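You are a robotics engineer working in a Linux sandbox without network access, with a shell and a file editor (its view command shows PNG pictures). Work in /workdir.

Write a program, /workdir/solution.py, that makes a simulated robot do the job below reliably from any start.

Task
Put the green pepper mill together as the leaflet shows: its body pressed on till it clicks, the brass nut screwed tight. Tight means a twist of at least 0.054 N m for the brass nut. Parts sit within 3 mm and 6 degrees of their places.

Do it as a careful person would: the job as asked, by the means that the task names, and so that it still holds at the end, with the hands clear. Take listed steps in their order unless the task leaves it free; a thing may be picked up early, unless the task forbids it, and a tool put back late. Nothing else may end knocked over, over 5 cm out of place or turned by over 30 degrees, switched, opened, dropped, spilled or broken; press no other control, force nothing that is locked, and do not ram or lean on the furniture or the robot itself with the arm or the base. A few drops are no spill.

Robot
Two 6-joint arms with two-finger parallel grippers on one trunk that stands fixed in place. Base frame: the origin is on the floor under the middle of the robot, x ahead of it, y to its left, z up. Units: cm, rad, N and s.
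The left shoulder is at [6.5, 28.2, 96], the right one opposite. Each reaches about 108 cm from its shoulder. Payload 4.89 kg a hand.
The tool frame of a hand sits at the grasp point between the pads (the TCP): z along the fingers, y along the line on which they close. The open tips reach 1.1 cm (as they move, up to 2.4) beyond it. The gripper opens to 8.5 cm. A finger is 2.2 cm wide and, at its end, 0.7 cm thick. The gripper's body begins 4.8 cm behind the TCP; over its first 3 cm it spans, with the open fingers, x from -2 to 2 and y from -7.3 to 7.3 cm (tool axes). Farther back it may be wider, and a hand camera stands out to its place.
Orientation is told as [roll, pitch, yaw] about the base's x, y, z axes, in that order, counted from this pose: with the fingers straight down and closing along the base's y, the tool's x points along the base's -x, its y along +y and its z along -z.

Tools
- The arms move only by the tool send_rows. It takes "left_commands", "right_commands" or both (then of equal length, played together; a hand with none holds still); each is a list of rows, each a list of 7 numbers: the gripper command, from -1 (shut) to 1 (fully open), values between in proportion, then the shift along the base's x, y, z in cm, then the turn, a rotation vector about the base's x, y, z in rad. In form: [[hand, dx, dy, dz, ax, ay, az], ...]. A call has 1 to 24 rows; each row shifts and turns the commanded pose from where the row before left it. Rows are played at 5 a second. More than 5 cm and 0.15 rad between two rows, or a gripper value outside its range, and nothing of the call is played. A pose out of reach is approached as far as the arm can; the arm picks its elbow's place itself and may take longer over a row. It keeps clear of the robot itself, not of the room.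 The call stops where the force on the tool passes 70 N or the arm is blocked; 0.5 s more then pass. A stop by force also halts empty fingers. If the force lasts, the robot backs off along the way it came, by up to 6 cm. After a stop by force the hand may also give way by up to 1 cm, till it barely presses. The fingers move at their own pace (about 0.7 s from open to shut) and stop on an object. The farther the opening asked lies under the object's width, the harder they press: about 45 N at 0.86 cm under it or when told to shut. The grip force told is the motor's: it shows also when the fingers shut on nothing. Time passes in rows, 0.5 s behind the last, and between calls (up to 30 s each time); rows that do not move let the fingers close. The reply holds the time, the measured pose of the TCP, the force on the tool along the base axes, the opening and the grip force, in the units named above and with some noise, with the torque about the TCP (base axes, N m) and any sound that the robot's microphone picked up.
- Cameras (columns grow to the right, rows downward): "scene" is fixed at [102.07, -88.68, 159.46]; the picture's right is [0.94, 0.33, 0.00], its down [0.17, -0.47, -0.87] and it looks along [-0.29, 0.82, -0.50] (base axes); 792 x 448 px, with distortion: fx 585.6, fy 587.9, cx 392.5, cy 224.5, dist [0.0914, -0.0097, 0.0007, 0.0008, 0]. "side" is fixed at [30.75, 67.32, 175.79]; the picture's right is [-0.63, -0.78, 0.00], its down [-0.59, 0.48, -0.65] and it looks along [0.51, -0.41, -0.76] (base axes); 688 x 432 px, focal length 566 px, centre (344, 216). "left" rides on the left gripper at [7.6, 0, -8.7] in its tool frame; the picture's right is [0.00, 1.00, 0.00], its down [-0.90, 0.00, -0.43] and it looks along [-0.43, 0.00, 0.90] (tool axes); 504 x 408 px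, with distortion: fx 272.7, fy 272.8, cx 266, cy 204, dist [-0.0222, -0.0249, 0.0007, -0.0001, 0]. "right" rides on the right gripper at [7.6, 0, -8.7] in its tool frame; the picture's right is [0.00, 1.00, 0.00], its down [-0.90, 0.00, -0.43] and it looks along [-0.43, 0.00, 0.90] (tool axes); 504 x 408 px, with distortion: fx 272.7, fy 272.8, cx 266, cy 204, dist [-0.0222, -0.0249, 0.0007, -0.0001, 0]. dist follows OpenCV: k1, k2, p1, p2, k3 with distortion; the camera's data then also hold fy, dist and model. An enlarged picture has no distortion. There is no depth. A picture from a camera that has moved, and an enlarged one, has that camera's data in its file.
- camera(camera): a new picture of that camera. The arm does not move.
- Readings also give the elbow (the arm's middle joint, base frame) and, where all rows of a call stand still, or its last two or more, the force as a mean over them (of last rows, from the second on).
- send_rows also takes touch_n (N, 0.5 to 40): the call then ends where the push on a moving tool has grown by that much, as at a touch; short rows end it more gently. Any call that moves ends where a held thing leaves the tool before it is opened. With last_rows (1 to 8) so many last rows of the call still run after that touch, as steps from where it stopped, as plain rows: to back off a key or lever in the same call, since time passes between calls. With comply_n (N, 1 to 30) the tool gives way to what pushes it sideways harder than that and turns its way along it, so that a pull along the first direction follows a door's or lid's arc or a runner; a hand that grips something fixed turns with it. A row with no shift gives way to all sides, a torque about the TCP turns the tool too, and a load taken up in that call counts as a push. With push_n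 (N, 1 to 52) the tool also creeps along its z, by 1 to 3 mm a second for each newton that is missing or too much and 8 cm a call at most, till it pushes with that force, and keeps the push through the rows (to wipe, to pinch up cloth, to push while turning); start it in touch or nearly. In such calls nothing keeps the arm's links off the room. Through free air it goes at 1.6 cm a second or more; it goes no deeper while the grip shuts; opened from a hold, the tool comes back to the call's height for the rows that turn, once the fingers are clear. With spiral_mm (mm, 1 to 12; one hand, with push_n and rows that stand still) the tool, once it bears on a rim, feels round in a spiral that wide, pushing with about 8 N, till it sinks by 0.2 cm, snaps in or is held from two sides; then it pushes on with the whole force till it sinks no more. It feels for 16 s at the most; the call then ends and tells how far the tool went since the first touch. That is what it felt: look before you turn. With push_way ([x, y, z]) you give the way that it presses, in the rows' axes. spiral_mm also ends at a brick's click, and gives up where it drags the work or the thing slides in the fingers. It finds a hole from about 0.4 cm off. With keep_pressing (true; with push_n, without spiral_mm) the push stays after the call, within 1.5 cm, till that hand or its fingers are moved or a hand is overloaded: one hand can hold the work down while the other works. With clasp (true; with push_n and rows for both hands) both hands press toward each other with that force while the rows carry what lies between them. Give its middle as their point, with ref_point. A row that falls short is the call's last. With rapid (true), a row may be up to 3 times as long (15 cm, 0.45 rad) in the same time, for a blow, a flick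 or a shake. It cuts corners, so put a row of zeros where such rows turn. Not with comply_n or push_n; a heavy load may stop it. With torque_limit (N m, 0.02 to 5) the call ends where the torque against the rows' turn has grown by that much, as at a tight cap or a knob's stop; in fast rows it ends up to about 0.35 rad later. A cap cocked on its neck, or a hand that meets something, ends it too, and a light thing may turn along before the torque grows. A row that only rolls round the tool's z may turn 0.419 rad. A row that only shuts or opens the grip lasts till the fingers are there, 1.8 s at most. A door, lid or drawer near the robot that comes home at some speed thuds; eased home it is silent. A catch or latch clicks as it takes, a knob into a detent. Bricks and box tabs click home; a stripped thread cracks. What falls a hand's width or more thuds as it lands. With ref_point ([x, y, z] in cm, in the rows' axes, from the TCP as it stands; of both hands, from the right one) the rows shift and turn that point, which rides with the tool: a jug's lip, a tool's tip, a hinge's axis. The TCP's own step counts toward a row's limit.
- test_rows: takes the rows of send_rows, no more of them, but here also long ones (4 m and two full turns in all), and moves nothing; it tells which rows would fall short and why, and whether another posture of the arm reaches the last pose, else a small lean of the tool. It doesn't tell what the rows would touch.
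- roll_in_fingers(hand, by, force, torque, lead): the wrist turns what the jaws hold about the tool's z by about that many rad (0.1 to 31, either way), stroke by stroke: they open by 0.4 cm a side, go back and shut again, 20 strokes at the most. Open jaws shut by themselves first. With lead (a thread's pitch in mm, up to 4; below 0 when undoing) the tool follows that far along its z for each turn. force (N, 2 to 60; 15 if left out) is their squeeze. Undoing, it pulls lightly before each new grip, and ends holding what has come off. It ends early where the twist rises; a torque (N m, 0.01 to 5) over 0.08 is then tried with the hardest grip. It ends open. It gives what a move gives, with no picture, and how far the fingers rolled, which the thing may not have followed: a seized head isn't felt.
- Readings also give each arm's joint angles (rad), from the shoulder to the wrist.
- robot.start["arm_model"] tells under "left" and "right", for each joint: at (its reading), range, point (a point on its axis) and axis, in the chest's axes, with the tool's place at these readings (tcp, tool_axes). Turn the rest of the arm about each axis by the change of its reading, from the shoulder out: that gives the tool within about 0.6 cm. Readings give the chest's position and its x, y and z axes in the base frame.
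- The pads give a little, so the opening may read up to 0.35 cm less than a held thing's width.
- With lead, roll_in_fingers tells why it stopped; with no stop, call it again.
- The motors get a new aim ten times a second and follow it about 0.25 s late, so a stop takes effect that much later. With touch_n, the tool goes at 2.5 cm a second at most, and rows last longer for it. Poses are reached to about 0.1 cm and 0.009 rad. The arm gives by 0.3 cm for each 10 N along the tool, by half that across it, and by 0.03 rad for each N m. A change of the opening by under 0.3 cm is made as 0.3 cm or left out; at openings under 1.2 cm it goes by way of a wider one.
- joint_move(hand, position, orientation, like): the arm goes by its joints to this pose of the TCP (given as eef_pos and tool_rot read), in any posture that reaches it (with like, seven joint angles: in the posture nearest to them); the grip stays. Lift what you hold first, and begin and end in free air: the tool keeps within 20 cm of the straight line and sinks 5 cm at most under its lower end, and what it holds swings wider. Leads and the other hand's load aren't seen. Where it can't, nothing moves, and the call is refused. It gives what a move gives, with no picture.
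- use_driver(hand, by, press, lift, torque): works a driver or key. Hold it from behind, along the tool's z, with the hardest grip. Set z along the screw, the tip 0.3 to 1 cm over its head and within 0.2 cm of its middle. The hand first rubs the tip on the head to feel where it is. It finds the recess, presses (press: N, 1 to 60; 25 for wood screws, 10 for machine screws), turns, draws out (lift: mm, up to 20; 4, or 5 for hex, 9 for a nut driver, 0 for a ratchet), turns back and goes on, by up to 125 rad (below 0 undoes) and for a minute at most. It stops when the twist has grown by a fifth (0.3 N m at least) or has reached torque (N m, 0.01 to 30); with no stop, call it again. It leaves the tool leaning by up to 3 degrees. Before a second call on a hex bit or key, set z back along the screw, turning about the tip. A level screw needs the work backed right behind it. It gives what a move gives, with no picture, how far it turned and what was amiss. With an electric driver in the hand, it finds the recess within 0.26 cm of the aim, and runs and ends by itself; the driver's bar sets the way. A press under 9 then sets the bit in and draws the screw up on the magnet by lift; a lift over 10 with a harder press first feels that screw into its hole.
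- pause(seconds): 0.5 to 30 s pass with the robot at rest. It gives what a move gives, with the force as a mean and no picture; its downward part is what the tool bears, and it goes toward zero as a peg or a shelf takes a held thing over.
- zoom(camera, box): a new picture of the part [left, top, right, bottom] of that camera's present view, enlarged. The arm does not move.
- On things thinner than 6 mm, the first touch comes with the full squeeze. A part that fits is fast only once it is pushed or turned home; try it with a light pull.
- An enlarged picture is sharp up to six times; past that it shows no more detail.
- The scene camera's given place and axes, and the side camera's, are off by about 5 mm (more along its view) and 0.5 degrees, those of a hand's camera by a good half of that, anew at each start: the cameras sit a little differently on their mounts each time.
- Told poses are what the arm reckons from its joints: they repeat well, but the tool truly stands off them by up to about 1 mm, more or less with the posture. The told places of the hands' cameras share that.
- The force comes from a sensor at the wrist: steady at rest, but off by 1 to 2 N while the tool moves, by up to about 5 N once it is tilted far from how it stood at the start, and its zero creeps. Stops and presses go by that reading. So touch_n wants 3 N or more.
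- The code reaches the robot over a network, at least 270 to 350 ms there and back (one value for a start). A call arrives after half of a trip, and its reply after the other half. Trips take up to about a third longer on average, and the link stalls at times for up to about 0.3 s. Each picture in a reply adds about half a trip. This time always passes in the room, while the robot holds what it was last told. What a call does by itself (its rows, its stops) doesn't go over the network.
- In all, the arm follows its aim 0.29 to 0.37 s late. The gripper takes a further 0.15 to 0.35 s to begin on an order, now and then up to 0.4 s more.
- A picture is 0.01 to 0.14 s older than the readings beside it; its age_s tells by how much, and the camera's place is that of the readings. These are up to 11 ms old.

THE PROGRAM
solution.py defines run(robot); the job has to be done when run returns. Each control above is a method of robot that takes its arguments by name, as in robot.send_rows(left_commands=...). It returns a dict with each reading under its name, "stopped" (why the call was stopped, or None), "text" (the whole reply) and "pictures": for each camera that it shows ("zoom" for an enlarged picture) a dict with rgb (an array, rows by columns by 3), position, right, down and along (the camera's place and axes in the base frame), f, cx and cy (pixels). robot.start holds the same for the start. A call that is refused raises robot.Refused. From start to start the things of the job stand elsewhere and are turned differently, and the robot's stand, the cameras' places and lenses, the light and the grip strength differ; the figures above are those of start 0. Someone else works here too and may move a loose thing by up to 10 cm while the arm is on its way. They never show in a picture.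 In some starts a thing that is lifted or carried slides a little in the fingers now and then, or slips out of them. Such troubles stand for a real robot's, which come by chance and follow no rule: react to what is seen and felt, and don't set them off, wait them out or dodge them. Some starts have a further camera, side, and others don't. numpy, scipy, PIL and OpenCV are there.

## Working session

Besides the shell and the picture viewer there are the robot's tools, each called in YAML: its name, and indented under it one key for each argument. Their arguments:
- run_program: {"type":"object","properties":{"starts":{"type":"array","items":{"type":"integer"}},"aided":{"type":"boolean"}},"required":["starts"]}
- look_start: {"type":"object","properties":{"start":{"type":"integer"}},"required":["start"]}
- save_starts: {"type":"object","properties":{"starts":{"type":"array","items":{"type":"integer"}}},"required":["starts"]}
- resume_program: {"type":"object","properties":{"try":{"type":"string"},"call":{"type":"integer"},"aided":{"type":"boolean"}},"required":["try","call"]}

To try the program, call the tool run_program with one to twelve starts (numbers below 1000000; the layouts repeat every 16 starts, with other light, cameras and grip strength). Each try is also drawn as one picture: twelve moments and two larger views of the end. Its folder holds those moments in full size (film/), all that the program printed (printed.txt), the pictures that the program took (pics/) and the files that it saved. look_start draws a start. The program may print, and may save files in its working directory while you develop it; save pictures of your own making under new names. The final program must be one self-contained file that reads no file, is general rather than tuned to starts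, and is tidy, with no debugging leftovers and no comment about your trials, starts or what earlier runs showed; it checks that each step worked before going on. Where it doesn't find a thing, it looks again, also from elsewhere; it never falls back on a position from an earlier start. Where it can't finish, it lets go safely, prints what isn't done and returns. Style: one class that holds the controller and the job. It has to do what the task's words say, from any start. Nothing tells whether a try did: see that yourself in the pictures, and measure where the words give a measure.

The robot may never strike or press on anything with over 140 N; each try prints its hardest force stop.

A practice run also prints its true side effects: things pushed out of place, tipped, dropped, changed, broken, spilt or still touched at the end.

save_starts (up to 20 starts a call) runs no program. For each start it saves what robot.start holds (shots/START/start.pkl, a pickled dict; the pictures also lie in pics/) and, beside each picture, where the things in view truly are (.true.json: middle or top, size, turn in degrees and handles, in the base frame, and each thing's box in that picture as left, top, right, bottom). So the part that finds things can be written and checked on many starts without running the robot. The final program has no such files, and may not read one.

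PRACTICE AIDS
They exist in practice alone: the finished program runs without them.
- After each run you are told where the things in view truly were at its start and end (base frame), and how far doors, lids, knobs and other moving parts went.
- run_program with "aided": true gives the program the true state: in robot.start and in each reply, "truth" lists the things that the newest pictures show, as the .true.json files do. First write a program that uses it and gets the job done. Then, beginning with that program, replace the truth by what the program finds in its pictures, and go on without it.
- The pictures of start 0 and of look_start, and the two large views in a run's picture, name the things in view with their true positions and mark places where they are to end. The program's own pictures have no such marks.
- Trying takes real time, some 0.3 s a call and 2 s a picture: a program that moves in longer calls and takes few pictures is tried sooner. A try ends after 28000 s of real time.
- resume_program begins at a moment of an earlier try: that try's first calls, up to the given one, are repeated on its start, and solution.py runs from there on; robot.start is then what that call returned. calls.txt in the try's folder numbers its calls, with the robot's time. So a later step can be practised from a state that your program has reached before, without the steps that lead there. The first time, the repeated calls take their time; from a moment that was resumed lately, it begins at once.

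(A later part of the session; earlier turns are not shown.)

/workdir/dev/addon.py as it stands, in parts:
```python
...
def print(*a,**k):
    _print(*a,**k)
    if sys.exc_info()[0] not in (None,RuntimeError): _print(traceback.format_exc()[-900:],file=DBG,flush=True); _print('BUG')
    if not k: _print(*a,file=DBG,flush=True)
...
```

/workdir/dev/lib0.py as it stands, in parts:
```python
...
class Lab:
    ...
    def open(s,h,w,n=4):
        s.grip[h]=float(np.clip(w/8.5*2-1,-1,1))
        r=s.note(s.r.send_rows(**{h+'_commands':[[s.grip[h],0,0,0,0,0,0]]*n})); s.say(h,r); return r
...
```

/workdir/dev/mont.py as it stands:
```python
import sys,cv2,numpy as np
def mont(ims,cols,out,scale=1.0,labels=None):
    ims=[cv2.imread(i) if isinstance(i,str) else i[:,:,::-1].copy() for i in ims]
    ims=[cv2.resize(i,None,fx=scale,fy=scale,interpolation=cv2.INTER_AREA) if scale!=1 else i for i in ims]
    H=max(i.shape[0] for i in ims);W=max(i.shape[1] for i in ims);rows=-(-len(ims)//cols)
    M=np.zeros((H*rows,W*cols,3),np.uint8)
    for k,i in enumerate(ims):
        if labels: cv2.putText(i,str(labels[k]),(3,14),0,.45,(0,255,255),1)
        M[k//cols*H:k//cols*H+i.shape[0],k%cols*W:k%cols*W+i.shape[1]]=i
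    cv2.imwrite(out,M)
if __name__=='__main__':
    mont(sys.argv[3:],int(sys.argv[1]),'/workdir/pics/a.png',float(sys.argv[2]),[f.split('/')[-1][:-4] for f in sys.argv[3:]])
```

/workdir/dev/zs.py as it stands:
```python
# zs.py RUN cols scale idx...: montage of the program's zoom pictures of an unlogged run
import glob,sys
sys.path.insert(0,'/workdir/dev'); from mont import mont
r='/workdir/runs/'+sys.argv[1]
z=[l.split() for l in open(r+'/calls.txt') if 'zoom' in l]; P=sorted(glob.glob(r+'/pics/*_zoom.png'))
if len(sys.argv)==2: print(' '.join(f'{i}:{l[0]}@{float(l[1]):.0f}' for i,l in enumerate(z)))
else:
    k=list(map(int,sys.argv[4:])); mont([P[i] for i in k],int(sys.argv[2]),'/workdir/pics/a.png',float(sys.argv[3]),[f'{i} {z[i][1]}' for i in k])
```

View /workdir/pics/a.png

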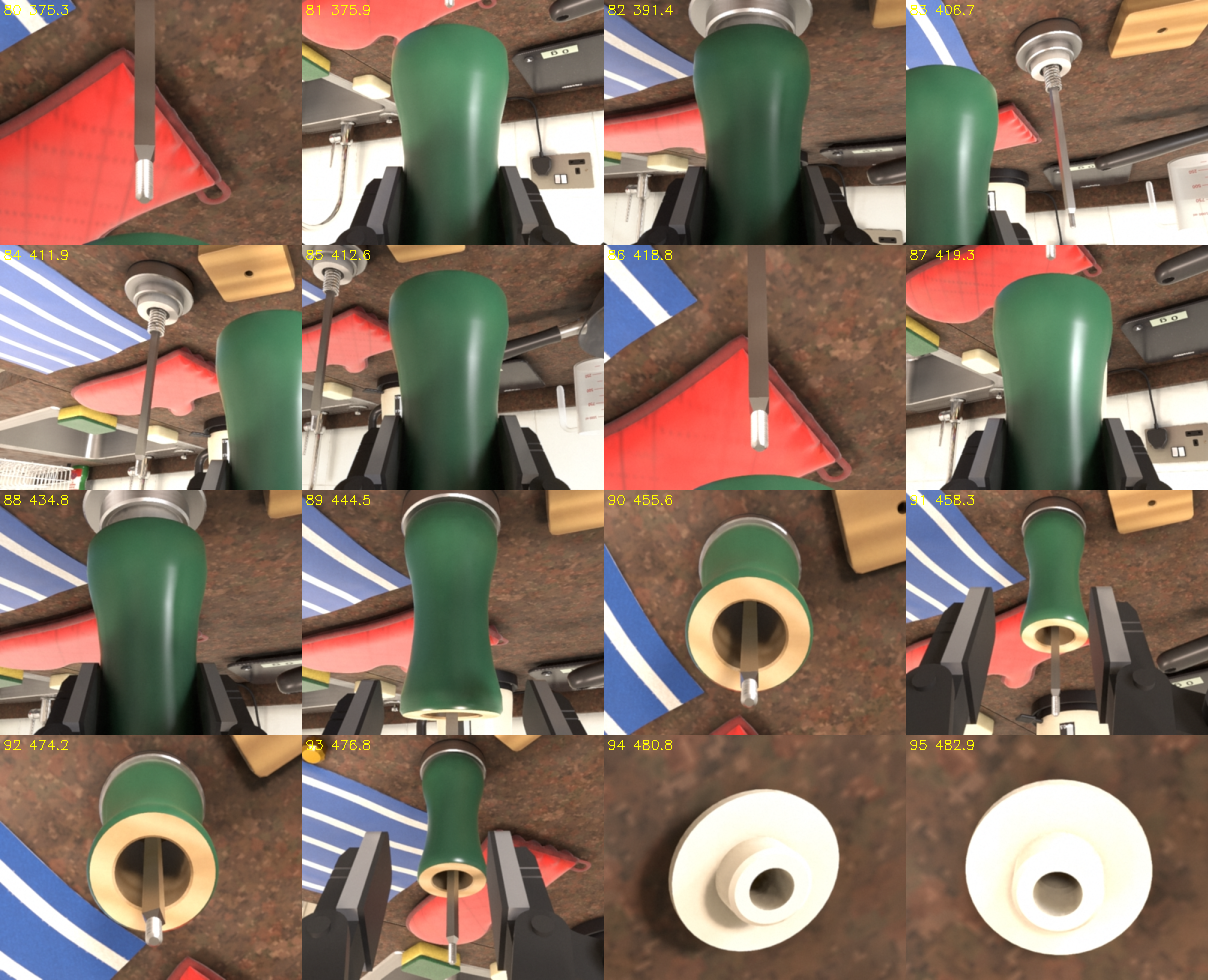

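```bash
cd /workdir; python - <<'E'
import glob,re,collections
import numpy as np
S=collections.defaultdict(list)
for f in sorted(glob.glob('runs/04[0-9]*/dbg.txt')+glob.glob('runs/038*/dbg.txt')+glob.glob('runs/056*/dbg.txt')):
    last=None
    for l in open(f):
        m=re.search(r'(lowered|felt), short (-?[\d.]+)',l)
        if m and m[1]=='lowered': last=float(m[2])
        m=re.search(r'seated (\w+) True',l)
        if m and last is not None: S[m[1]].append(last); last=None
for k,v in S.items(): print(k,len(v),np.percentile(v,[0,5,25,50,75,95,100]).round(2))
E
cat runs/0[345]*/printed.txt | grep Trouble | sed 's/[0-9.]* cm/X cm/' | sort | uniq -c | sort -rn | head -40
```

```text
shaft 56 [-0.15 -0.12 -0.08 -0.04 -0.01  0.84  0.94]
ring 55 [-0.06 -0.04 -0.01  0.01  0.06  0.82  0.88]
spring 56 [-0.2  -0.09 -0.01  0.01  0.04  0.12  0.87]
body 55 [-0.2  -0.02  0.02  0.06  0.12  0.63  0.74]
guide 53 [-0.06 -0.03  0.02  0.05  0.1   1.02  1.14]
top 53 [-0.14  0.01  0.05  0.07  0.11  0.15  0.17]
nut 53 [-0.16 -0.07 -0.04  0.02  0.08  0.13  0.22]
     17 Trouble: the spring isn't where it was.
     13 Trouble: the nut slipped out of the fingers.
     13 Trouble: TEST DROP.
     10 Trouble: the foot slipped out of the fingers.
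     10 Trouble: the body stays X cm above its seat.
     10 Trouble: no hand can get at the body.
      9 Trouble: the right arm can't go there.
      9 Trouble: the body can't be set down.
      8 Trouble: the shaft can't be seen.
      8 Trouble: the ring stays X cm above its seat.
      8 Trouble: no hand can get at the spring.
      8 Trouble: no hand can get at the guide.
      7 Trouble: the spring slipped out of the fingers.
      6 Trouble: the top slipped out of the fingers.
      6 Trouble: the top isn't where it was.
      6 Trouble: the ring slipped out of the fingers.
      5 Trouble: the guide isn't where it was.
      5 Trouble: the foot isn't where it was.
      5 Trouble: the foot can't be seen.
      5 Trouble: the fingers didn't get the ring.
      5 Trouble: the body isn't where it was.
      5 Trouble: 'foot'.
      4 Trouble: the top can't be seen.
      4 Trouble: the spring can't be seen.
      4 Trouble: the ring isn't where it was.
      4 Trouble: the nut isn't where it was.
      4 Trouble: the nut can't be seen.
      4 Trouble: no hand can get at the top.
      3 Trouble: the spring stays X cm above its seat.
      3 Trouble: the left arm can't go there.
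      3 Trouble: the guide slipped out of the fingers.
      3 Trouble: the foot and the guide can't be seen.
      3 Trouble: the body slipped out of the fingers.
      3 Trouble: no hand can get at the ring.
      2 Trouble: the right hand finds no place to look from.
      2 Trouble: the mill isn't where it was.
      2 Trouble: the fingers didn't get the body.
      2 Trouble: an arm was blocked.
      1 Trouble: there is no seat under the body.
      1 Trouble: there is no free way for the right arm.
```

run_program:
  starts: [224,225,226,227,228,229,230,231,232,233,234,235]

```text
start 224: the program ran to its end; ended at 1233 s after 600 calls; force stops 0; side effects: none; picture: runs/058_start224/film.png
truly, at the start (base frame, cm): mill foot middle [82.5, 7.3, 91.3], turned -104.0 degrees; mill shaft middle [90.5, -10.0, 99.7], turned -90.0 degrees; grinding ring middle [87.2, 19.5, 90.9], turned -161.0 degrees; mill spring middle [81.2, -18.9, 91.2], turned -92.0 degrees; shaft guide middle [71.6, 19.5, 91.3], turned 53.0 degrees; green mill top middle [72.6, 3.8, 92.2], turned 130.0 degrees; green mill body middle [78.8, -9.2, 92.7], turned 110.0 degrees; brass nut middle [83.5, 0.8, 90.8], turned 7.0 degrees; leaflet middle [82.2, 46.9, 103.3], turned -89.0 degrees
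truly, at the end (base frame, cm): mill foot middle [73.8, 12.2, 91.3], turned -89.0 degrees; mill shaft middle [73.8, 12.3, 99.6], turned -69.0 degrees; grinding ring middle [73.7, 12.2, 92.5], turned 142.0 degrees; mill spring middle [73.8, 12.3, 94.4], turned -175.0 degrees; shaft guide middle [73.8, 12.3, 102.9], turned 70.0 degrees; green mill top middle [73.7, 12.3, 105.3], turned 112.0 degrees; green mill body middle [73.8, 12.2, 97.2], turned -146.0 degrees; brass nut middle [73.8, 12.3, 108.3], turned 85.0 degrees
truly, parts that move: salt mill head turns from 0 (shut) to 360 (open) degrees: 0 at the start, 0 to 0 on the way, 0 at the end; salt mill nut turns from 0 (shut) to 180 (open) degrees: 0 at the start, 0 to 0 on the way, 0 at the end; kitchen scale tare button slides from 0 (shut) to 2 (open) mm: -0 at the start, -0 to -0 on the way, -0 at the end; kettle switch turns from 0 (shut) to 14 (open) degrees: 0 at the start, 0 to 0 on the way, 0 at the end
Trouble: the nut slipped out of the fingers.
Trouble: the nut slipped out of the fingers.
Trouble: the nut stays 0.7 cm above its seat.
Trouble: the nut stays 0.8 cm above its seat.

start 225: the program ran to its end; ended at 718 s after 307 calls; force stops 0; side effects: none; picture: runs/058_start225/film.png
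truly, at the start (base frame, cm): mill foot middle [71.3, 0.0, 91.3], turned -156.0 degrees; mill shaft middle [75.5, -10.0, 99.7], turned -90.0 degrees; grinding ring middle [73.6, -17.8, 90.9], turned -76.0 degrees; mill spring middle [64.6, -3.7, 91.2], turned -131.0 degrees; shaft guide middle [61.8, -9.8, 91.3], turned 154.0 degrees; green mill top middle [72.0, 11.0, 92.2], turned -32.0 degrees; green mill body middle [56.5, 17.5, 92.7], turned -53.0 degrees; brass nut middle [60.1, -16.7, 90.8], turned -128.0 degrees; leaflet middle [65.2, 46.9, 103.3], turned -88.0 degrees; dish cloth middle [66.7, -33.2, 90.1], its own corners [[54.6, -20.8, 90.3], [54.1, -44.4, 90.1], [78.0, -45.1, 90.1], [78.5, -21.4, 90.1]], 100% lying open; salt mill nut middle [93.0, 39.0, 108.4], turned to 0.0 degrees (shut 0.0, open 180.0); salt mill head middle [93.0, 39.0, 105.2], turned to 0.0 degrees (shut 0.0, open 360.0); shaft rack middle [75.5, -10.0, 90.9], turned -90.0 degrees; salt mill middle [93.0, 39.0, 96.3], turned -90.0 degrees
truly, at the end (base frame, cm): mill foot middle [71.2, 0.0, 91.3], turned -156.0 degrees; mill shaft middle [71.3, 0.0, 99.6], turned -77.0 degrees; grinding ring middle [71.2, 0.0, 92.5], turned -74.0 degrees; mill spring middle [71.3, 0.0, 94.4], turned -160.0 degrees; shaft guide middle [71.3, 0.0, 102.9], turned 171.0 degrees; green mill top middle [71.3, 0.0, 105.3], turned 14.0 degrees; green mill body middle [71.2, 0.0, 97.2], turned 166.0 degrees; brass nut middle [71.3, 0.0, 108.3], turned -113.0 degrees; leaflet middle [65.2, 46.9, 103.3], turned -88.0 degrees; dish cloth middle [66.7, -33.2, 90.1], its own corners [[54.6, -20.8, 90.3], [54.1, -44.4, 90.1], [78.0, -45.1, 90.1], [78.5, -21.4, 90.1]], 100% lying open
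truly, parts that move: salt mill nut turns from 0 (shut) to 180 (open) degrees: 0 at the start, 0 to 0 on the way, 0 at the end; salt mill head turns from 0 (shut) to 360 (open) degrees: 0 at the start, 0 to 0 on the way, 0 at the end; kitchen scale tare button slides from 0 (shut) to 2 (open) mm: -0 at the start, -0 to -0 on the way, -0 at the end; kettle switch turns from 0 (shut) to 14 (open) degrees: 0 at the start, 0 to 0 on the way, 0 at the end

start 226: the program ran to its end; ended at 1281 s after 614 calls; force stops 0; side effects: none; picture: runs/058_start226/film.png
truly, at the start (base frame, cm): mill foot middle [81.8, 5.8, 91.3], turned -6.0 degrees; mill shaft middle [85.5, -5.0, 99.7], turned -90.0 degrees; grinding ring middle [65.0, 17.0, 90.9], turned 167.0 degrees; mill spring middle [75.0, -0.5, 91.2], turned 56.0 degrees; shaft guide middle [68.1, -4.2, 91.3], turned -24.0 degrees; green mill top middle [74.2, 15.2, 92.2], turned -161.0 degrees; green mill body middle [67.1, 5.8, 92.7], turned 168.0 degrees; brass nut middle [84.5, 23.0, 90.8], turned -151.0 degrees; dish cloth middle [76.7, -28.2, 90.1], its own corners [[64.6, -15.8, 90.3], [64.1, -39.5, 90.1], [88.0, -40.1, 90.1], [88.5, -16.4, 90.1]], 100% lying open; leaflet middle [75.3, 50.7, 103.3], turned -87.0 degrees
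truly, at the end (base frame, cm): mill foot middle [69.9, 22.9, 91.3], turned -36.0 degrees; mill shaft middle [69.8, 23.0, 99.6], turned -165.0 degrees; grinding ring middle [69.9, 22.9, 92.5], turned 171.0 degrees; shaft guide middle [69.9, 22.9, 102.9], turned 4.0 degrees; green mill top middle [69.8, 22.9, 105.3], turned 105.0 degrees; green mill body middle [69.9, 22.9, 97.2], turned -116.0 degrees; brass nut middle [69.8, 23.0, 108.3], turned 140.0 degrees
truly, parts that move: salt mill head turns from 0 (shut) to 360 (open) degrees: 0 at the start, 0 to 0 on the way, 0 at the end; salt mill nut turns from 0 (shut) to 180 (open) degrees: 0 at the start, 0 to 0 on the way, 0 at the end; kitchen scale tare button slides from 0 (shut) to 2 (open) mm: -0 at the start, -0 to -0 on the way, -0 at the end; kettle switch turns from 0 (shut) to 14 (open) degrees: 0 at the start, 0 to 0 on the way, 0 at the end
Trouble: the nut slipped out of the fingers.
Trouble: the nut stays 0.6 cm above its seat.
Trouble: the nut stays 1.0 cm above its seat.
Trouble: the nut slipped out of the fingers.

start 227: the program ran to its end; ended at 771 s after 332 calls; force stops 0; side effects: none; picture: runs/058_start227/film.png
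truly, at the start (base frame, cm): mill foot middle [78.2, -2.4, 91.3], turned 174.0 degrees; mill shaft middle [71.8, -11.9, 99.7], turned -98.0 degrees; grinding ring middle [70.0, -22.2, 90.9], turned 29.0 degrees; mill spring middle [71.8, -5.4, 91.2], turned 11.0 degrees; shaft guide middle [79.5, -10.3, 91.3], turned 3.0 degrees; green mill top middle [69.2, 11.5, 92.2], turned 39.0 degrees; green mill body middle [79.9, 10.8, 92.7], turned -49.0 degrees; brass nut middle [67.6, 3.0, 90.8], turned 62.0 degrees; shaft rack middle [71.8, -11.9, 90.9], turned -98.0 degrees
truly, at the end (base frame, cm): mill foot middle [80.5, -18.9, 91.3], turned -153.0 degrees; mill shaft middle [80.5, -18.9, 99.6], turned -89.0 degrees; grinding ring middle [80.4, -18.9, 92.5], turned 31.0 degrees; mill spring middle [80.6, -18.9, 94.4], turned -36.0 degrees; shaft guide middle [80.5, -18.9, 102.9], turned -10.0 degrees; green mill top middle [80.5, -18.9, 105.3], turned 2.0 degrees; green mill body middle [80.5, -18.9, 97.2], turned -173.0 degrees; brass nut middle [80.5, -18.9, 108.3], turned 43.0 degrees
truly, parts that move: salt mill nut turns from 0 (shut) to 180 (open) degrees: 0 at the start, 0 to 0 on the way, 0 at the end; salt mill head turns from 0 (shut) to 360 (open) degrees: 0 at the start, 0 to 0 on the way, 0 at the end; kitchen scale tare button slides from 0 (shut) to 2 (open) mm: -0 at the start, -0 to -0 on the way, -0 at the end; kettle switch turns from 0 (shut) to 14 (open) degrees: 0 at the start, 0 to 0 on the way, 0 at the end; kettle lid turns from 0 (shut) to 82 (open) degrees: -0 at the start, -0 to -0 on the way, -0 at the end

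start 228: the program ran to its end; ended at 791 s after 327 calls; force stops 0; side effects: none; picture: runs/058_start228/film.png
truly, at the start (base frame, cm): mill foot middle [82.7, 0.9, 91.3], turned 141.0 degrees; mill shaft middle [82.0, -15.8, 99.7], turned -126.0 degrees; grinding ring middle [80.2, -7.2, 90.9], turned 165.0 degrees; mill spring middle [83.5, 8.2, 91.2], turned -85.0 degrees; shaft guide middle [70.9, 17.3, 91.3], turned 174.0 degrees; green mill top middle [72.0, -12.0, 92.2], turned -112.0 degrees; green mill body middle [84.6, 15.1, 92.7], turned -169.0 degrees; brass nut middle [73.1, 4.2, 90.8], turned -156.0 degrees; shaft rack middle [82.0, -15.8, 90.9], turned -126.0 degrees; leaflet middle [83.0, 44.0, 103.3], turned -90.0 degrees; dish cloth middle [81.7, -33.2, 90.1], its own corners [[69.6, -20.8, 90.3], [69.1, -44.4, 90.1], [93.0, -45.1, 90.1], [93.5, -21.4, 90.1]], 100% lying open
truly, at the end (base frame, cm): mill foot middle [73.6, -3.2, 91.3], turned 171.0 degrees; mill shaft middle [73.6, -3.2, 99.6], turned -117.0 degrees; grinding ring middle [73.6, -3.1, 92.5], turned 32.0 degrees; mill spring middle [73.6, -3.1, 94.4], turned -153.0 degrees; shaft guide middle [73.7, -3.2, 102.9], turned 149.0 degrees; green mill top middle [73.6, -3.2, 105.3], turned -115.0 degrees; green mill body middle [73.6, -3.2, 97.2], turned 151.0 degrees; brass nut middle [73.6, -3.2, 108.3], turned -132.0 degrees
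truly, parts that move: salt mill nut turns from 0 (shut) to 180 (open) degrees: 0 at the start, 0 to 0 on the way, 0 at the end; salt mill head turns from 0 (shut) to 360 (open) degrees: 0 at the start, 0 to 0 on the way, 0 at the end; kitchen scale tare button slides from 0 (shut) to 2 (open) mm: -0 at the start, -0 to -0 on the way, -0 at the end

start 229: the program ran to its end; ended at 795 s after 348 calls; force stops 0; side effects: none; picture: runs/058_start229/film.png
truly, at the start (base frame, cm): mill foot middle [71.5, -4.8, 91.3], turned 35.0 degrees; mill shaft middle [72.2, -25.5, 99.7], turned -103.0 degrees; grinding ring middle [73.2, -16.5, 90.9], turned -54.0 degrees; mill spring middle [62.6, -2.3, 91.2], turned 59.0 degrees; shaft guide middle [62.4, -18.2, 91.3], turned 137.0 degrees; green mill top middle [57.0, -3.1, 92.2], turned -80.0 degrees; green mill body middle [71.9, 6.0, 95.6], turned -101.0 degrees; brass nut middle [61.8, -25.2, 90.8], turned 106.0 degrees; leaflet middle [66.2, 32.8, 103.3], turned -89.0 degrees; shaft rack middle [72.2, -25.5, 90.9], turned -103.0 degrees; dish cloth middle [66.7, -43.2, 90.1], its own corners [[54.6, -30.8, 90.3], [54.1, -54.5, 90.1], [78.0, -55.1, 90.1], [78.5, -31.4, 90.1]], 100% lying open; salt mill nut middle [93.0, 29.0, 108.4], turned to 0.0 degrees (shut 0.0, open 180.0); salt mill head middle [93.0, 29.0, 105.2], turned to 0.0 degrees (shut 0.0, open 360.0); oven glove middle [90.1, -43.9, 91.4], turned -85.0 degrees
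truly, at the end (base frame, cm): mill foot middle [71.5, -4.8, 91.3], turned 35.0 degrees; mill shaft middle [71.6, -4.8, 99.6], turned -51.0 degrees; grinding ring middle [71.5, -4.8, 92.5], turned -69.0 degrees; mill spring middle [71.6, -4.7, 94.4], turned 21.0 degrees; shaft guide middle [71.6, -4.8, 102.9], turned 143.0 degrees; green mill top middle [71.6, -4.7, 105.3], turned -50.0 degrees; green mill body middle [71.5, -4.8, 97.2], turned -117.0 degrees; brass nut middle [71.6, -4.8, 108.3], turned 144.0 degrees; leaflet middle [66.2, 32.8, 103.3], turned -89.0 degrees
truly, parts that move: salt mill nut turns from 0 (shut) to 180 (open) degrees: 0 at the start, 0 to 0 on the way, 0 at the end; salt mill head turns from 0 (shut) to 360 (open) degrees: 0 at the start, 0 to 0 on the way, 0 at the end; kettle switch turns from 0 (shut) to 14 (open) degrees: 0 at the start, 0 to 0 on the way, 0 at the end; kitchen scale tare button slides from 0 (shut) to 2 (open) mm: -0 at the start, -0 to -0 on the way, -0 at the end
Trouble: the nut isn't where it was.

start 230: the program ran to its end; ended at 775 s after 326 calls; force stops 0; side effects: none; picture: runs/058_start230/film.png
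truly, at the start (base frame, cm): mill foot middle [72.0, 0.1, 91.3], turned 135.0 degrees; mill shaft middle [80.1, -12.1, 99.7], turned -82.0 degrees; grinding ring middle [68.9, -13.5, 90.9], turned -106.0 degrees; mill spring middle [65.0, 3.1, 91.2], turned -152.0 degrees; shaft guide middle [63.2, -7.1, 91.3], turned 58.0 degrees; green mill top middle [69.9, 9.9, 92.2], turned -93.0 degrees; green mill body middle [77.8, 14.2, 92.7], turned 89.0 degrees; brass nut middle [63.1, 16.4, 90.8], turned -13.0 degrees
truly, at the end (base frame, cm): mill foot middle [72.0, 0.1, 91.3], turned 135.0 degrees; mill shaft middle [72.0, 0.0, 99.6], turned -70.0 degrees; grinding ring middle [72.0, 0.1, 92.5], turned -105.0 degrees; mill spring middle [72.0, 0.1, 94.4], turned -162.0 degrees; shaft guide middle [72.0, 0.1, 102.9], turned 45.0 degrees; green mill top middle [72.0, 0.0, 105.3], turned -69.0 degrees; green mill body middle [72.0, 0.1, 97.2], turned -178.0 degrees; brass nut middle [72.0, 0.0, 108.3], turned -51.0 degrees
truly, parts that move: salt mill nut turns from 0 (shut) to 180 (open) degrees: 0 at the start, 0 to 0 on the way, 0 at the end; salt mill head turns from 0 (shut) to 360 (open) degrees: 0 at the start, 0 to 0 on the way, 0 at the end; kitchen scale tare button slides from 0 (shut) to 2 (open) mm: -0 at the start, -0 to -0 on the way, -0 at the end; kettle switch turns from 0 (shut) to 14 (open) degrees: 0 at the start, 0 to 0 on the way, 0 at the end

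start 231: the program ran to its end; ended at 859 s after 367 calls; force stops 0; side effects: none; picture: runs/058_start231/film.png
truly, at the start (base frame, cm): mill foot middle [76.4, 5.6, 91.3], turned -88.0 degrees; mill shaft middle [78.7, -4.7, 99.7], turned -103.0 degrees; grinding ring middle [70.1, -6.2, 90.9], turned -165.0 degrees; mill spring middle [71.2, -1.1, 91.2], turned -157.0 degrees; shaft guide middle [63.6, 0.4, 91.3], turned 133.0 degrees; green mill top middle [70.6, 16.2, 92.2], turned 166.0 degrees; green mill body middle [80.0, 14.0, 95.6], turned -90.0 degrees; brass nut middle [65.2, -18.6, 90.8], turned 117.0 degrees; leaflet middle [71.0, 44.6, 103.3], turned -86.0 degrees; dish cloth middle [71.7, -33.2, 90.1], its own corners [[59.6, -20.8, 90.3], [59.1, -44.4, 90.1], [83.0, -45.1, 90.1], [83.5, -21.4, 90.1]], 100% lying open
truly, at the end (base frame, cm): mill foot middle [77.5, -14.3, 91.3], turned -106.0 degrees; mill shaft middle [77.6, -14.3, 99.6], turned -124.0 degrees; grinding ring middle [77.5, -14.3, 92.5], turned 171.0 degrees; mill spring middle [77.6, -14.2, 94.4], turned -160.0 degrees; shaft guide middle [77.5, -14.2, 102.9], turned 118.0 degrees; green mill top middle [77.5, -14.2, 105.3], turned 144.0 degrees; green mill body middle [77.5, -14.3, 97.2], turned -117.0 degrees; brass nut middle [77.6, -14.3, 108.3], turned 117.0 degrees; leaflet middle [71.0, 44.6, 103.3], turned -86.0 degrees
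truly, parts that move: salt mill nut turns from 0 (shut) to 180 (open) degrees: 0 at the start, 0 to 0 on the way, 0 at the end; salt mill head turns from 0 (shut) to 360 (open) degrees: 0 at the start, 0 to 0 on the way, 0 at the end; kitchen scale tare button slides from 0 (shut) to 2 (open) mm: -0 at the start, -0 to -0 on the way, -0 at the end; kettle switch turns from 0 (shut) to 14 (open) degrees: 0 at the start, 0 to 0 on the way, 0 at the end
Trouble: the foot slipped out of the fingers.

start 232: the program ran to its end; ended at 750 s after 302 calls; force stops 0; side effects: none; picture: runs/058_start232/film.png
truly, at the start (base frame, cm): mill foot middle [71.6, -1.1, 91.3], turned -163.0 degrees; mill shaft middle [73.1, -16.7, 99.7], turned -56.0 degrees; grinding ring middle [60.9, -20.9, 90.9], turned 143.0 degrees; mill spring middle [64.0, 3.8, 91.2], turned -34.0 degrees; shaft guide middle [57.7, 12.9, 91.3], turned -180.0 degrees; green mill top middle [65.8, 11.7, 92.2], turned 38.0 degrees; green mill body middle [74.4, 10.5, 95.6], turned -88.0 degrees; brass nut middle [64.1, -9.6, 90.8], turned -144.0 degrees; leaflet middle [66.6, 38.8, 103.3], turned -87.0 degrees; shaft rack middle [73.1, -16.7, 90.9], turned -56.0 degrees; dish cloth middle [66.7, -38.2, 90.1], its own corners [[54.6, -25.8, 90.3], [54.1, -49.5, 90.1], [78.0, -50.1, 90.1], [78.5, -26.4, 90.1]], 100% lying open
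truly, at the end (base frame, cm): mill foot middle [71.7, -1.2, 91.3], turned -162.0 degrees; mill shaft middle [71.7, -1.2, 99.6], turned -57.0 degrees; grinding ring middle [71.7, -1.2, 92.5], turned 159.0 degrees; mill spring middle [71.8, -1.2, 94.4], turned -48.0 degrees; shaft guide middle [71.7, -1.1, 102.9], turned -178.0 degrees; green mill top middle [71.7, -1.1, 105.3], turned 32.0 degrees; green mill body middle [71.7, -1.2, 97.2], turned -97.0 degrees; brass nut middle [71.7, -1.2, 108.3], turned -78.0 degrees; leaflet middle [66.6, 38.8, 103.3], turned -87.0 degrees; dish cloth middle [66.7, -38.2, 90.1], its own corners [[54.6, -25.8, 90.3], [54.1, -49.5, 90.1], [78.0, -50.1, 90.1], [78.5, -26.4, 90.1]], 100% lying open
truly, parts that move: salt mill nut turns from 0 (shut) to 180 (open) degrees: 0 at the start, 0 to 0 on the way, 0 at the end; salt mill head turns from 0 (shut) to 360 (open) degrees: 0 at the start, 0 to 0 on the way, 0 at the end; kitchen scale tare button slides from 0 (shut) to 2 (open) mm: -0 at the start, -0 to -0 on the way, -0 at the end

start 233: the program ran to its end; ended at 859 s after 358 calls; force stops 0; side effects: none; picture: runs/058_start233/film.png
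truly, at the start (base frame, cm): mill foot middle [65.4, 13.0, 91.3], turned 62.0 degrees; mill shaft middle [73.6, -5.0, 99.7], turned -122.0 degrees; grinding ring middle [57.2, 14.9, 90.9], turned 162.0 degrees; mill spring middle [72.6, 2.9, 91.2], turned 71.0 degrees; shaft guide middle [64.1, 0.4, 91.3], turned 71.0 degrees; green mill top middle [65.6, 22.3, 92.2], turned 9.0 degrees; green mill body middle [74.7, 21.1, 95.6], turned -87.0 degrees; brass nut middle [57.5, 4.0, 90.8], turned -60.0 degrees; leaflet middle [68.0, 49.0, 103.3], turned -90.0 degrees
truly, at the end (base frame, cm): mill foot middle [60.8, -7.9, 91.3], turned 47.0 degrees; mill shaft middle [60.7, -7.9, 99.6], turned -126.0 degrees; grinding ring middle [60.8, -7.9, 92.5], turned 147.0 degrees; mill spring middle [60.7, -7.8, 94.4], turned 24.0 degrees; shaft guide middle [60.7, -7.9, 102.9], turned 72.0 degrees; green mill top middle [60.7, -7.9, 105.3], turned -125.0 degrees; green mill body middle [60.8, -7.9, 97.2], turned -144.0 degrees; brass nut middle [60.7, -7.9, 108.3], turned -80.0 degrees; leaflet middle [68.0, 49.0, 103.3], turned -90.0 degrees; dish cloth middle [66.7, -28.2, 90.1], its own corners [[54.6, -15.8, 90.3], [54.1, -39.4, 90.1], [78.0, -40.1, 90.1], [78.5, -16.4, 90.1]], 100% lying open
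truly, parts that move: salt mill nut turns from 0 (shut) to 180 (open) degrees: 0 at the start, 0 to 0 on the way, 0 at the end; salt mill head turns from 0 (shut) to 360 (open) degrees: 0 at the start, 0 to 0 on the way, 0 at the end; kitchen scale tare button slides from 0 (shut) to 2 (open) mm: -0 at the start, -0 to -0 on the way, -0 at the end; kettle switch turns from 0 (shut) to 14 (open) degrees: 0 at the start, 0 to 0 on the way, 0 at the end
Trouble: the spring isn't where it was.

start 234: the program ran to its end; ended at 747 s after 316 calls; force stops 0; side effects: none; picture: runs/058_start234/film.png
truly, at the start (base frame, cm): mill foot middle [63.8, -3.9, 91.3], turned 6.0 degrees; mill shaft middle [79.4, -3.7, 99.7], turned -109.0 degrees; grinding ring middle [62.1, 15.1, 90.9], turned 112.0 degrees; mill spring middle [66.5, -18.5, 91.2], turned 66.0 degrees; shaft guide middle [64.1, 3.9, 91.3], turned 87.0 degrees; green mill top middle [71.9, 13.9, 92.2], turned 121.0 degrees; green mill body middle [80.0, 14.0, 95.6], turned -90.0 degrees; brass nut middle [74.1, 5.2, 90.8], turned -17.0 degrees; leaflet middle [71.4, 42.8, 103.3], turned -88.0 degrees; salt mill nut middle [98.0, 39.0, 108.4], turned to 0.0 degrees (shut 0.0, open 180.0); salt mill head middle [98.0, 39.0, 105.2], turned to 0.0 degrees (shut 0.0, open 360.0)
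truly, at the end (base frame, cm): mill foot middle [63.8, -10.3, 91.3], turned 5.0 degrees; mill shaft middle [63.8, -10.4, 99.6], turned -150.0 degrees; grinding ring middle [63.8, -10.4, 92.5], turned 78.0 degrees; mill spring middle [63.7, -10.4, 94.4], turned 66.0 degrees; shaft guide middle [63.8, -10.4, 102.9], turned 87.0 degrees; green mill top middle [63.8, -10.4, 105.3], turned 120.0 degrees; green mill body middle [63.8, -10.3, 97.2], turned -153.0 degrees; brass nut middle [63.8, -10.4, 108.3], turned -45.0 degrees; leaflet middle [71.4, 42.8, 103.3], turned -88.0 degrees
truly, parts that move: salt mill nut turns from 0 (shut) to 180 (open) degrees: 0 at the start, 0 to 0 on the way, 0 at the end; salt mill head turns from 0 (shut) to 360 (open) degrees: 0 at the start, 0 to 0 on the way, 0 at the end; kitchen scale tare button slides from 0 (shut) to 2 (open) mm: -0 at the start, -0 to -0 on the way, -0 at the end

start 235: the program ran to its end; ended at 842 s after 336 calls; force stops 0; side effects: none; picture: runs/058_start235/film.png
truly, at the start (base frame, cm): mill foot middle [81.4, -1.0, 91.3], turned 13.0 degrees; mill shaft middle [87.2, -10.2, 99.7], turned -80.0 degrees; grinding ring middle [73.1, -7.8, 90.9], turned -120.0 degrees; mill spring middle [77.9, -15.4, 91.2], turned -49.0 degrees; shaft guide middle [74.7, 15.4, 91.3], turned -6.0 degrees; green mill top middle [72.1, 6.4, 92.2], turned 54.0 degrees; green mill body middle [84.7, 14.0, 92.7], turned -120.0 degrees; brass nut middle [87.1, -17.9, 90.8], turned 90.0 degrees; leaflet middle [81.4, 43.7, 103.3], turned -89.0 degrees
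truly, at the end (base frame, cm): mill foot middle [72.6, -1.1, 91.3], turned 13.0 degrees; mill shaft middle [72.6, -1.1, 99.6], turned -68.0 degrees; grinding ring middle [72.6, -1.1, 92.5], turned -139.0 degrees; mill spring middle [72.5, -1.1, 94.4], turned -43.0 degrees; shaft guide middle [72.6, -1.0, 102.9], turned -67.0 degrees; green mill top middle [72.6, -1.0, 105.3], turned 115.0 degrees; green mill body middle [72.6, -1.1, 97.2], turned 149.0 degrees; brass nut middle [72.6, -1.1, 108.3], turned 99.0 degrees
truly, parts that move: salt mill nut turns from 0 (shut) to 180 (open) degrees: 0 at the start, 0 to 0 on the way, 0 at the end; salt mill head turns from 0 (shut) to 360 (open) degrees: 0 at the start, 0 to 0 on the way, 0 at the end; kitchen scale tare button slides from 0 (shut) to 2 (open) mm: -0 at the start, -0 to -0 on the way, -0 at the end; kettle switch turns from 0 (shut) to 14 (open) degrees: 0 at the start, 0 to 0 on the way, 0 at the end
```

```bash
cd /workdir; for r in 224 226; do python dev/zs.py 058_start$r | tr ' ' '\n' | awk -F@ '$2>560' | tr '\n' ' '; echo; done
```

```text
109:303@561 110:305@564 111:308@569 112:311@573 113:318@589 114:320@592 115:322@596 116:324@602 117:326@604 118:327@605 119:328@606 120:330@610 121:332@617 122:334@622 123:336@627 124:338@645 125:340@655 126:342@658 127:345@664 128:347@667 129:350@672 130:353@676 131:355@678 132:357@685 133:358@686 134:361@689 135:365@694 136:368@697 137:372@702 138:375@705 139:379@710 140:382@713 141:386@718 142:389@721 143:393@726 144:396@729 145:402@737 146:404@740 147:405@741 148:407@745 149:408@745 150:411@749 151:415@754 152:418@757 153:422@762 154:425@765 155:429@770 156:432@773 157:436@778 158:439@780 159:443@786 160:446@789 161:451@795 162:452@796 163:455@804 164:456@804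 165:457@805 166:460@809 167:465@818 168:469@829 169:471@832 170:473@836 171:475@841 172:477@844 173:479@847 174:480@848 175:482@851 176:483@852 177:485@855 178:488@869 179:490@871 180:493@876 181:496@879 182:498@881 183:500@887 184:503@891 185:508@900 186:512@910 187:514@912 188:517@918 189:520@922 190:522@924 191:525@932 192:528@936 193:533@945 194:535@949 195:537@952 196:541@961 197:543@963 198:546@968 199:549@973 200:551@975 201:554@985 202:555@986 203:558@989 204:563@998 205:567@1006 206:569@1009 207:577@1026 208:579@1029 209:592@1212 210:594@1216 
104:293@562 105:296@565 106:303@583 107:305@586 108:307@590 109:309@595 110:311@598 111:313@602 112:315@605 113:317@607 114:320@618 115:322@621 116:325@628 117:327@630 118:330@636 119:333@640 120:335@642 121:337@648 122:338@649 123:341@653 124:345@658 125:348@661 126:352@667 127:355@670 128:359@676 129:362@679 130:366@684 131:369@687 132:373@693 133:376@696 134:382@705 135:384@710 136:385@710 137:386@711 138:387@712 139:389@716 140:390@717 141:393@721 142:397@726 143:400@729 144:404@734 145:407@737 146:411@742 147:414@745 148:418@750 149:421@753 150:425@758 151:428@761 152:433@768 153:434@769 154:437@778 155:440@782 156:445@791 157:448@800 158:450@803 159:452@807 160:454@812 161:456@815 162:458@819 163:459@819 164:461@823 165:462@824 166:464@827 167:468@845 168:470@848 169:473@853 170:476@857 171:478@859 172:480@866 173:483@870 174:488@880 175:491@888 176:493@891 177:496@896 178:499@900 179:501@902 180:504@911 181:507@915 182:512@925 183:515@934 184:517@937 185:520@944 186:522@947 187:525@953 188:528@956 189:530@959 190:537@976 191:539@979 192:541@983 193:543@988 194:545@991 195:547@995 196:548@996 197:550@1000 198:552@1006 199:554@1009 200:557@1014 201:559@1017 202:562@1022 203:565@1026 204:567@1028 205:570@1037 206:571@1038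 207:574@1042 208:579@1050 209:582@1056 210:584@1059 211:592@1076 212:594@1079 213:606@1260 214:608@1263 
```

```bash
cd /workdir; python dev/zs.py 058_start226 6 0.42 135 136 137 138 139 140 153 154 155 156 157 158 159 160 161 162 163 164 165 166 167 168 169 170 171 172 173 174 175 176 177 178 179 180 181 182
```

```text
(no output)
```

View /workdir/pics/a.png

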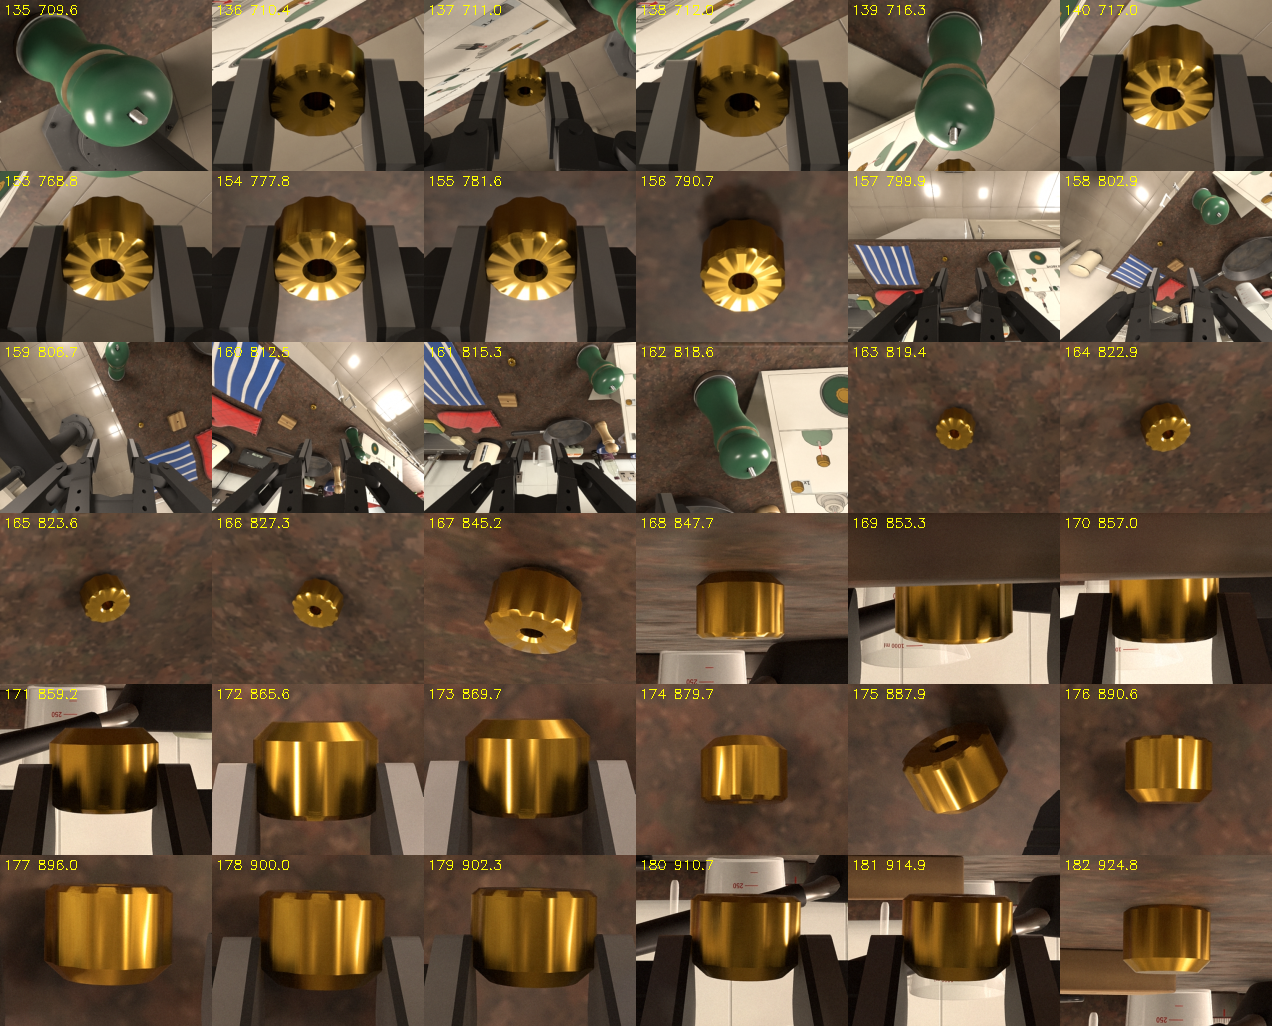

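```bash
cd /workdir; python - <<'E'
import glob,sys
sys.path.insert(0,'dev'); from mont import mont
out=[];lab=[]
for r,k in (('226',[120,121,122,123,124,125,126,127,128,129,130,131]),('224',[117,118,119,120,123,124,125,126,127,128,129,130,131,132,133,134,135,136,145,146,147,148,149,150])):
    P=sorted(glob.glob(f'runs/058_start{r}/pics/*_zoom.png')); out+=[P[i] for i in k]; lab+=[f'{r} {i}' for i in k]
mont(out,6,'pics/a.png',0.42,lab)
E
```

```text
(no output)
```

View /workdir/pics/a.png

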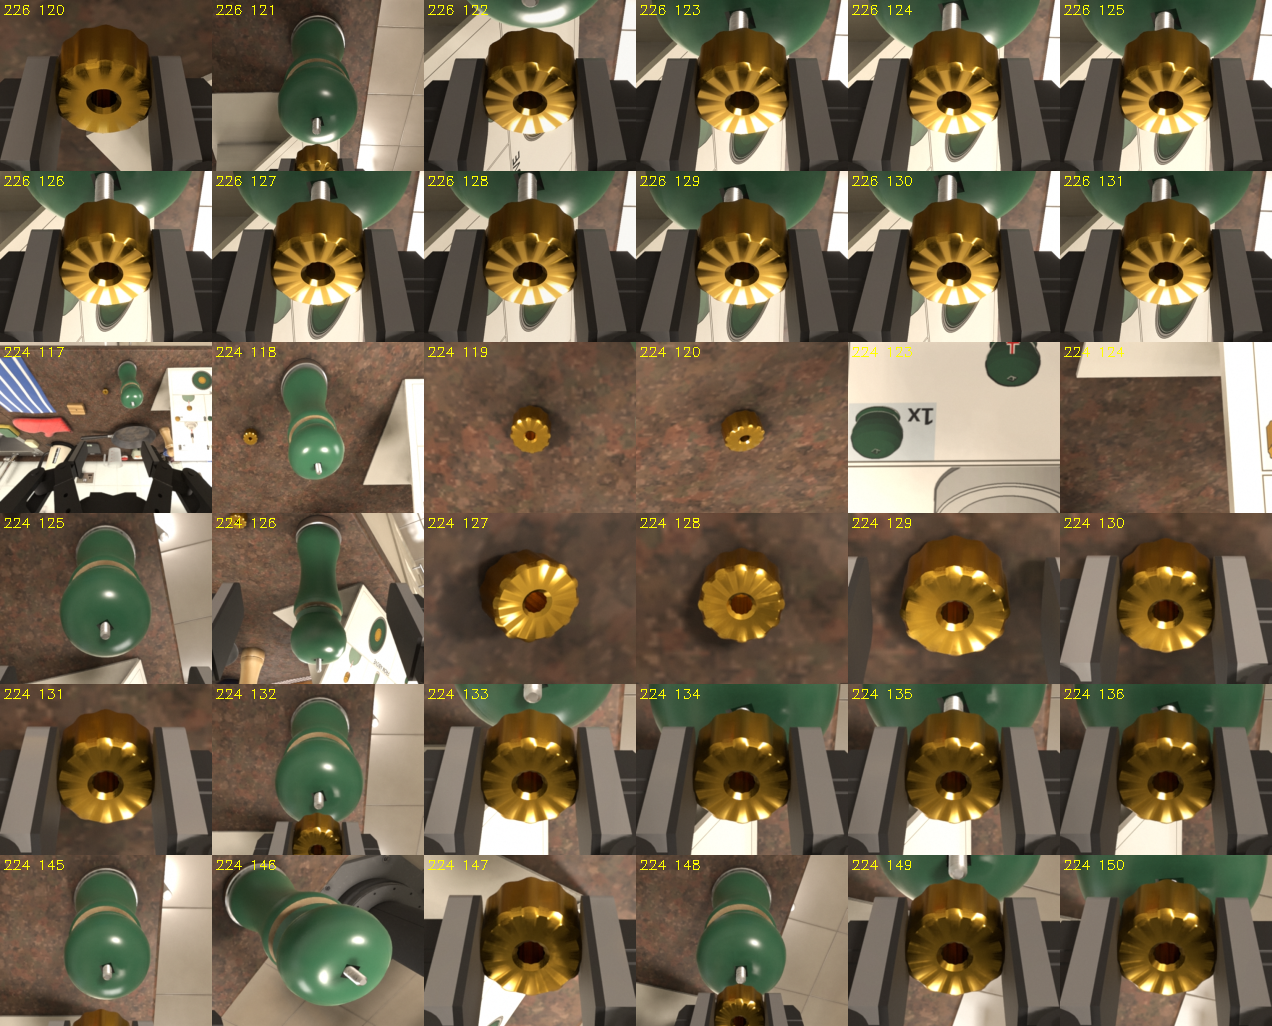

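```bash
cd /workdir; cat dev/common.py; cat runs/058_start224/pics/$(ls runs/058_start224/pics | grep zoom.json | sed -n 128p); python - <<'E'
import glob,sys
sys.path.insert(0,'dev'); from mont import mont
out=[];lab=[]
for r,k in (('226',[111,112,113,116,117,118]),('224',[160,161,162,163,164,165])):
    P=sorted(glob.glob(f'runs/058_start{r}/pics/*_zoom.png')); out+=[P[i] for i in k]; lab+=[f'{r} {i}' for i in k]
mont(out,6,'pics/a.png',0.36,lab)
E
```

```text
import pickle,sys,time,glob
sys.path.insert(0,'/workdir/dev')
from mont import mont
for f in sorted(glob.glob('/workdir/src/[a-e]_*.py')): exec(compile(open(f).read(),f,'exec'))
np.set_printoptions(precision=2,suppress=True,linewidth=170)
def asview(p,fix=np.eye(4)):
    v=dict(p); T=np.eye(4); T[:3,:]=np.stack([p['right'],p['down'],p['along'],p['position']],-1)
    T[:3,:3]=Rotation.from_matrix(T[:3,:3]).as_matrix()
    v['told']=T; v['pose']=T@fix
    if 'tool' not in v:
        v['hand']=h=p['cam']
        if h in SIDE: P,R,o=p['arm_'+h]; t=np.eye(4); t[:3,:3]=R; t[:3,3]=P; v['tool']=t; v['opening']=o
    if p.get('dist') is not None:
        K=np.array([[p['f'],0,p['cx']-.5],[0,p.get('fy',p['f']),p['cy']-.5],[0,0,1]]); K2=K.copy(); K2[1,1]=p['f']
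        v['rgb']=cv2.undistort(p['rgb'],K,np.array(p['dist']),None,K2)
    return v
def load(r): return [asview(p) for p in pickle.load(open(f'/workdir/runs/{r}/log.pkl','rb'))]
def overlay(v,shape,pose,hiders=(),scale=1,gamma=.75,col=(255,0,0)):
    im=(255*(v['rgb']/255.)**gamma).astype(np.uint8)
    if scale!=1: im=cv2.resize(im,None,fx=scale,fy=scale,interpolation=cv2.INTER_CUBIC)
    P,_=shown_edges(shape,pose,v,hiders); c,r,_=project(v,P)
    for a,b in zip(c,r): cv2.circle(im,(int(((a+.5)*scale-.5)*16),int(((b+.5)*scale-.5)*16)),20,col,-1,cv2.LINE_AA,4)
    return im
NAME={'mill foot':'foot','mill shaft':'shaft','grinding ring':'ring','mill spring':'spring','green mill body':'body','shaft guide':'guide','green mill top':'top','brass nut':'nut','shaft rack':'rack'}
def survey(s):
    cal=pickle.load(open('/workdir/dev/cal.pkl','rb')); l=load(f'016_start{s}')
    for v in l: v['pose']=v['told']@cal[s,v['hand'],'full'][0]
    return [v for v in l if v['tag'].startswith('full')],l[-1]['truth']
def log(r):
    L=pickle.load(open(f'/workdir/runs/{r}/log.pkl','rb'))
    for v in L:
        v['rgb']=cv2.imdecode(v['jpg'],1); v['hiders']=hand_solids(v['tool'],v['opening'])
    return L
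def crop(im,c,r,half,scale=1):
    im=np.pad(im,((half,half),(half,half),(0,0))); c,r=int(np.clip(c,0,im.shape[1]-2*half)),int(np.clip(r,0,im.shape[0]-2*half)); return im[r:r+2*half,c:c+2*half]
def job_from(run,n,tools=None,openings=None):
    g=globals()
    exec(''.join(open(f).read() for f in sorted(glob.glob('/workdir/src/[f-z]_*.py'))),g)
    J=g['MillAssembler'].__new__(g['MillAssembler']); J.__dict__.update(pickle.load(open(f'/workdir/runs/{run}/state{n}.pkl','rb')))
    class R: start=pickle.load(open('/workdir/shots/0/start.pkl','rb'))
    J.approaches={k:[] for k in itertools.product(SIDE,SEAT)}; J.daring=1.0; J.robot=R; J.T=dict(HOME); J.O=dict.fromkeys(SIDE,8.5); J.tool=lambda h:J.T[h]; J.opening=lambda h:J.O[h]
    return J
def surveyed(r):
    L=log(r); V=[]
    for h,a in (('right',0),('left',6)):
        vs=L[a:a+5]; later=[v for v in L[a+6:] if v['hand']==h and v['counter tones'] is not None]
        if later:
            w=later[0]; E=inverted(w['told'])@w['pose']; ct=w['counter tones']
        else:
            E,lev,_=calibrate(vs,90); grid=level_grid(np.arange(68, 88, 0.5), np.arange(-20, 20, 0.5), 90)
            ct=np.median(np.concatenate([x[y] for x,y in (from_above(v,tones(v),grid) for v in vs)]),0)
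        for v in vs: v['pose']=v['told']@E; v['counter tones']=ct
        V+=vs
    return L,V
{"position": [89.5, 3.63, 106.76], "right": [-0.8655, -0.5008, -0.0001], "down": [-0.4524, 0.7817, 0.4294], "along": [-0.2149, 0.3716, -0.9032], "f": 1444.6, "cx": -339.7, "cy": 416.6, "age_s": 0.036}
```

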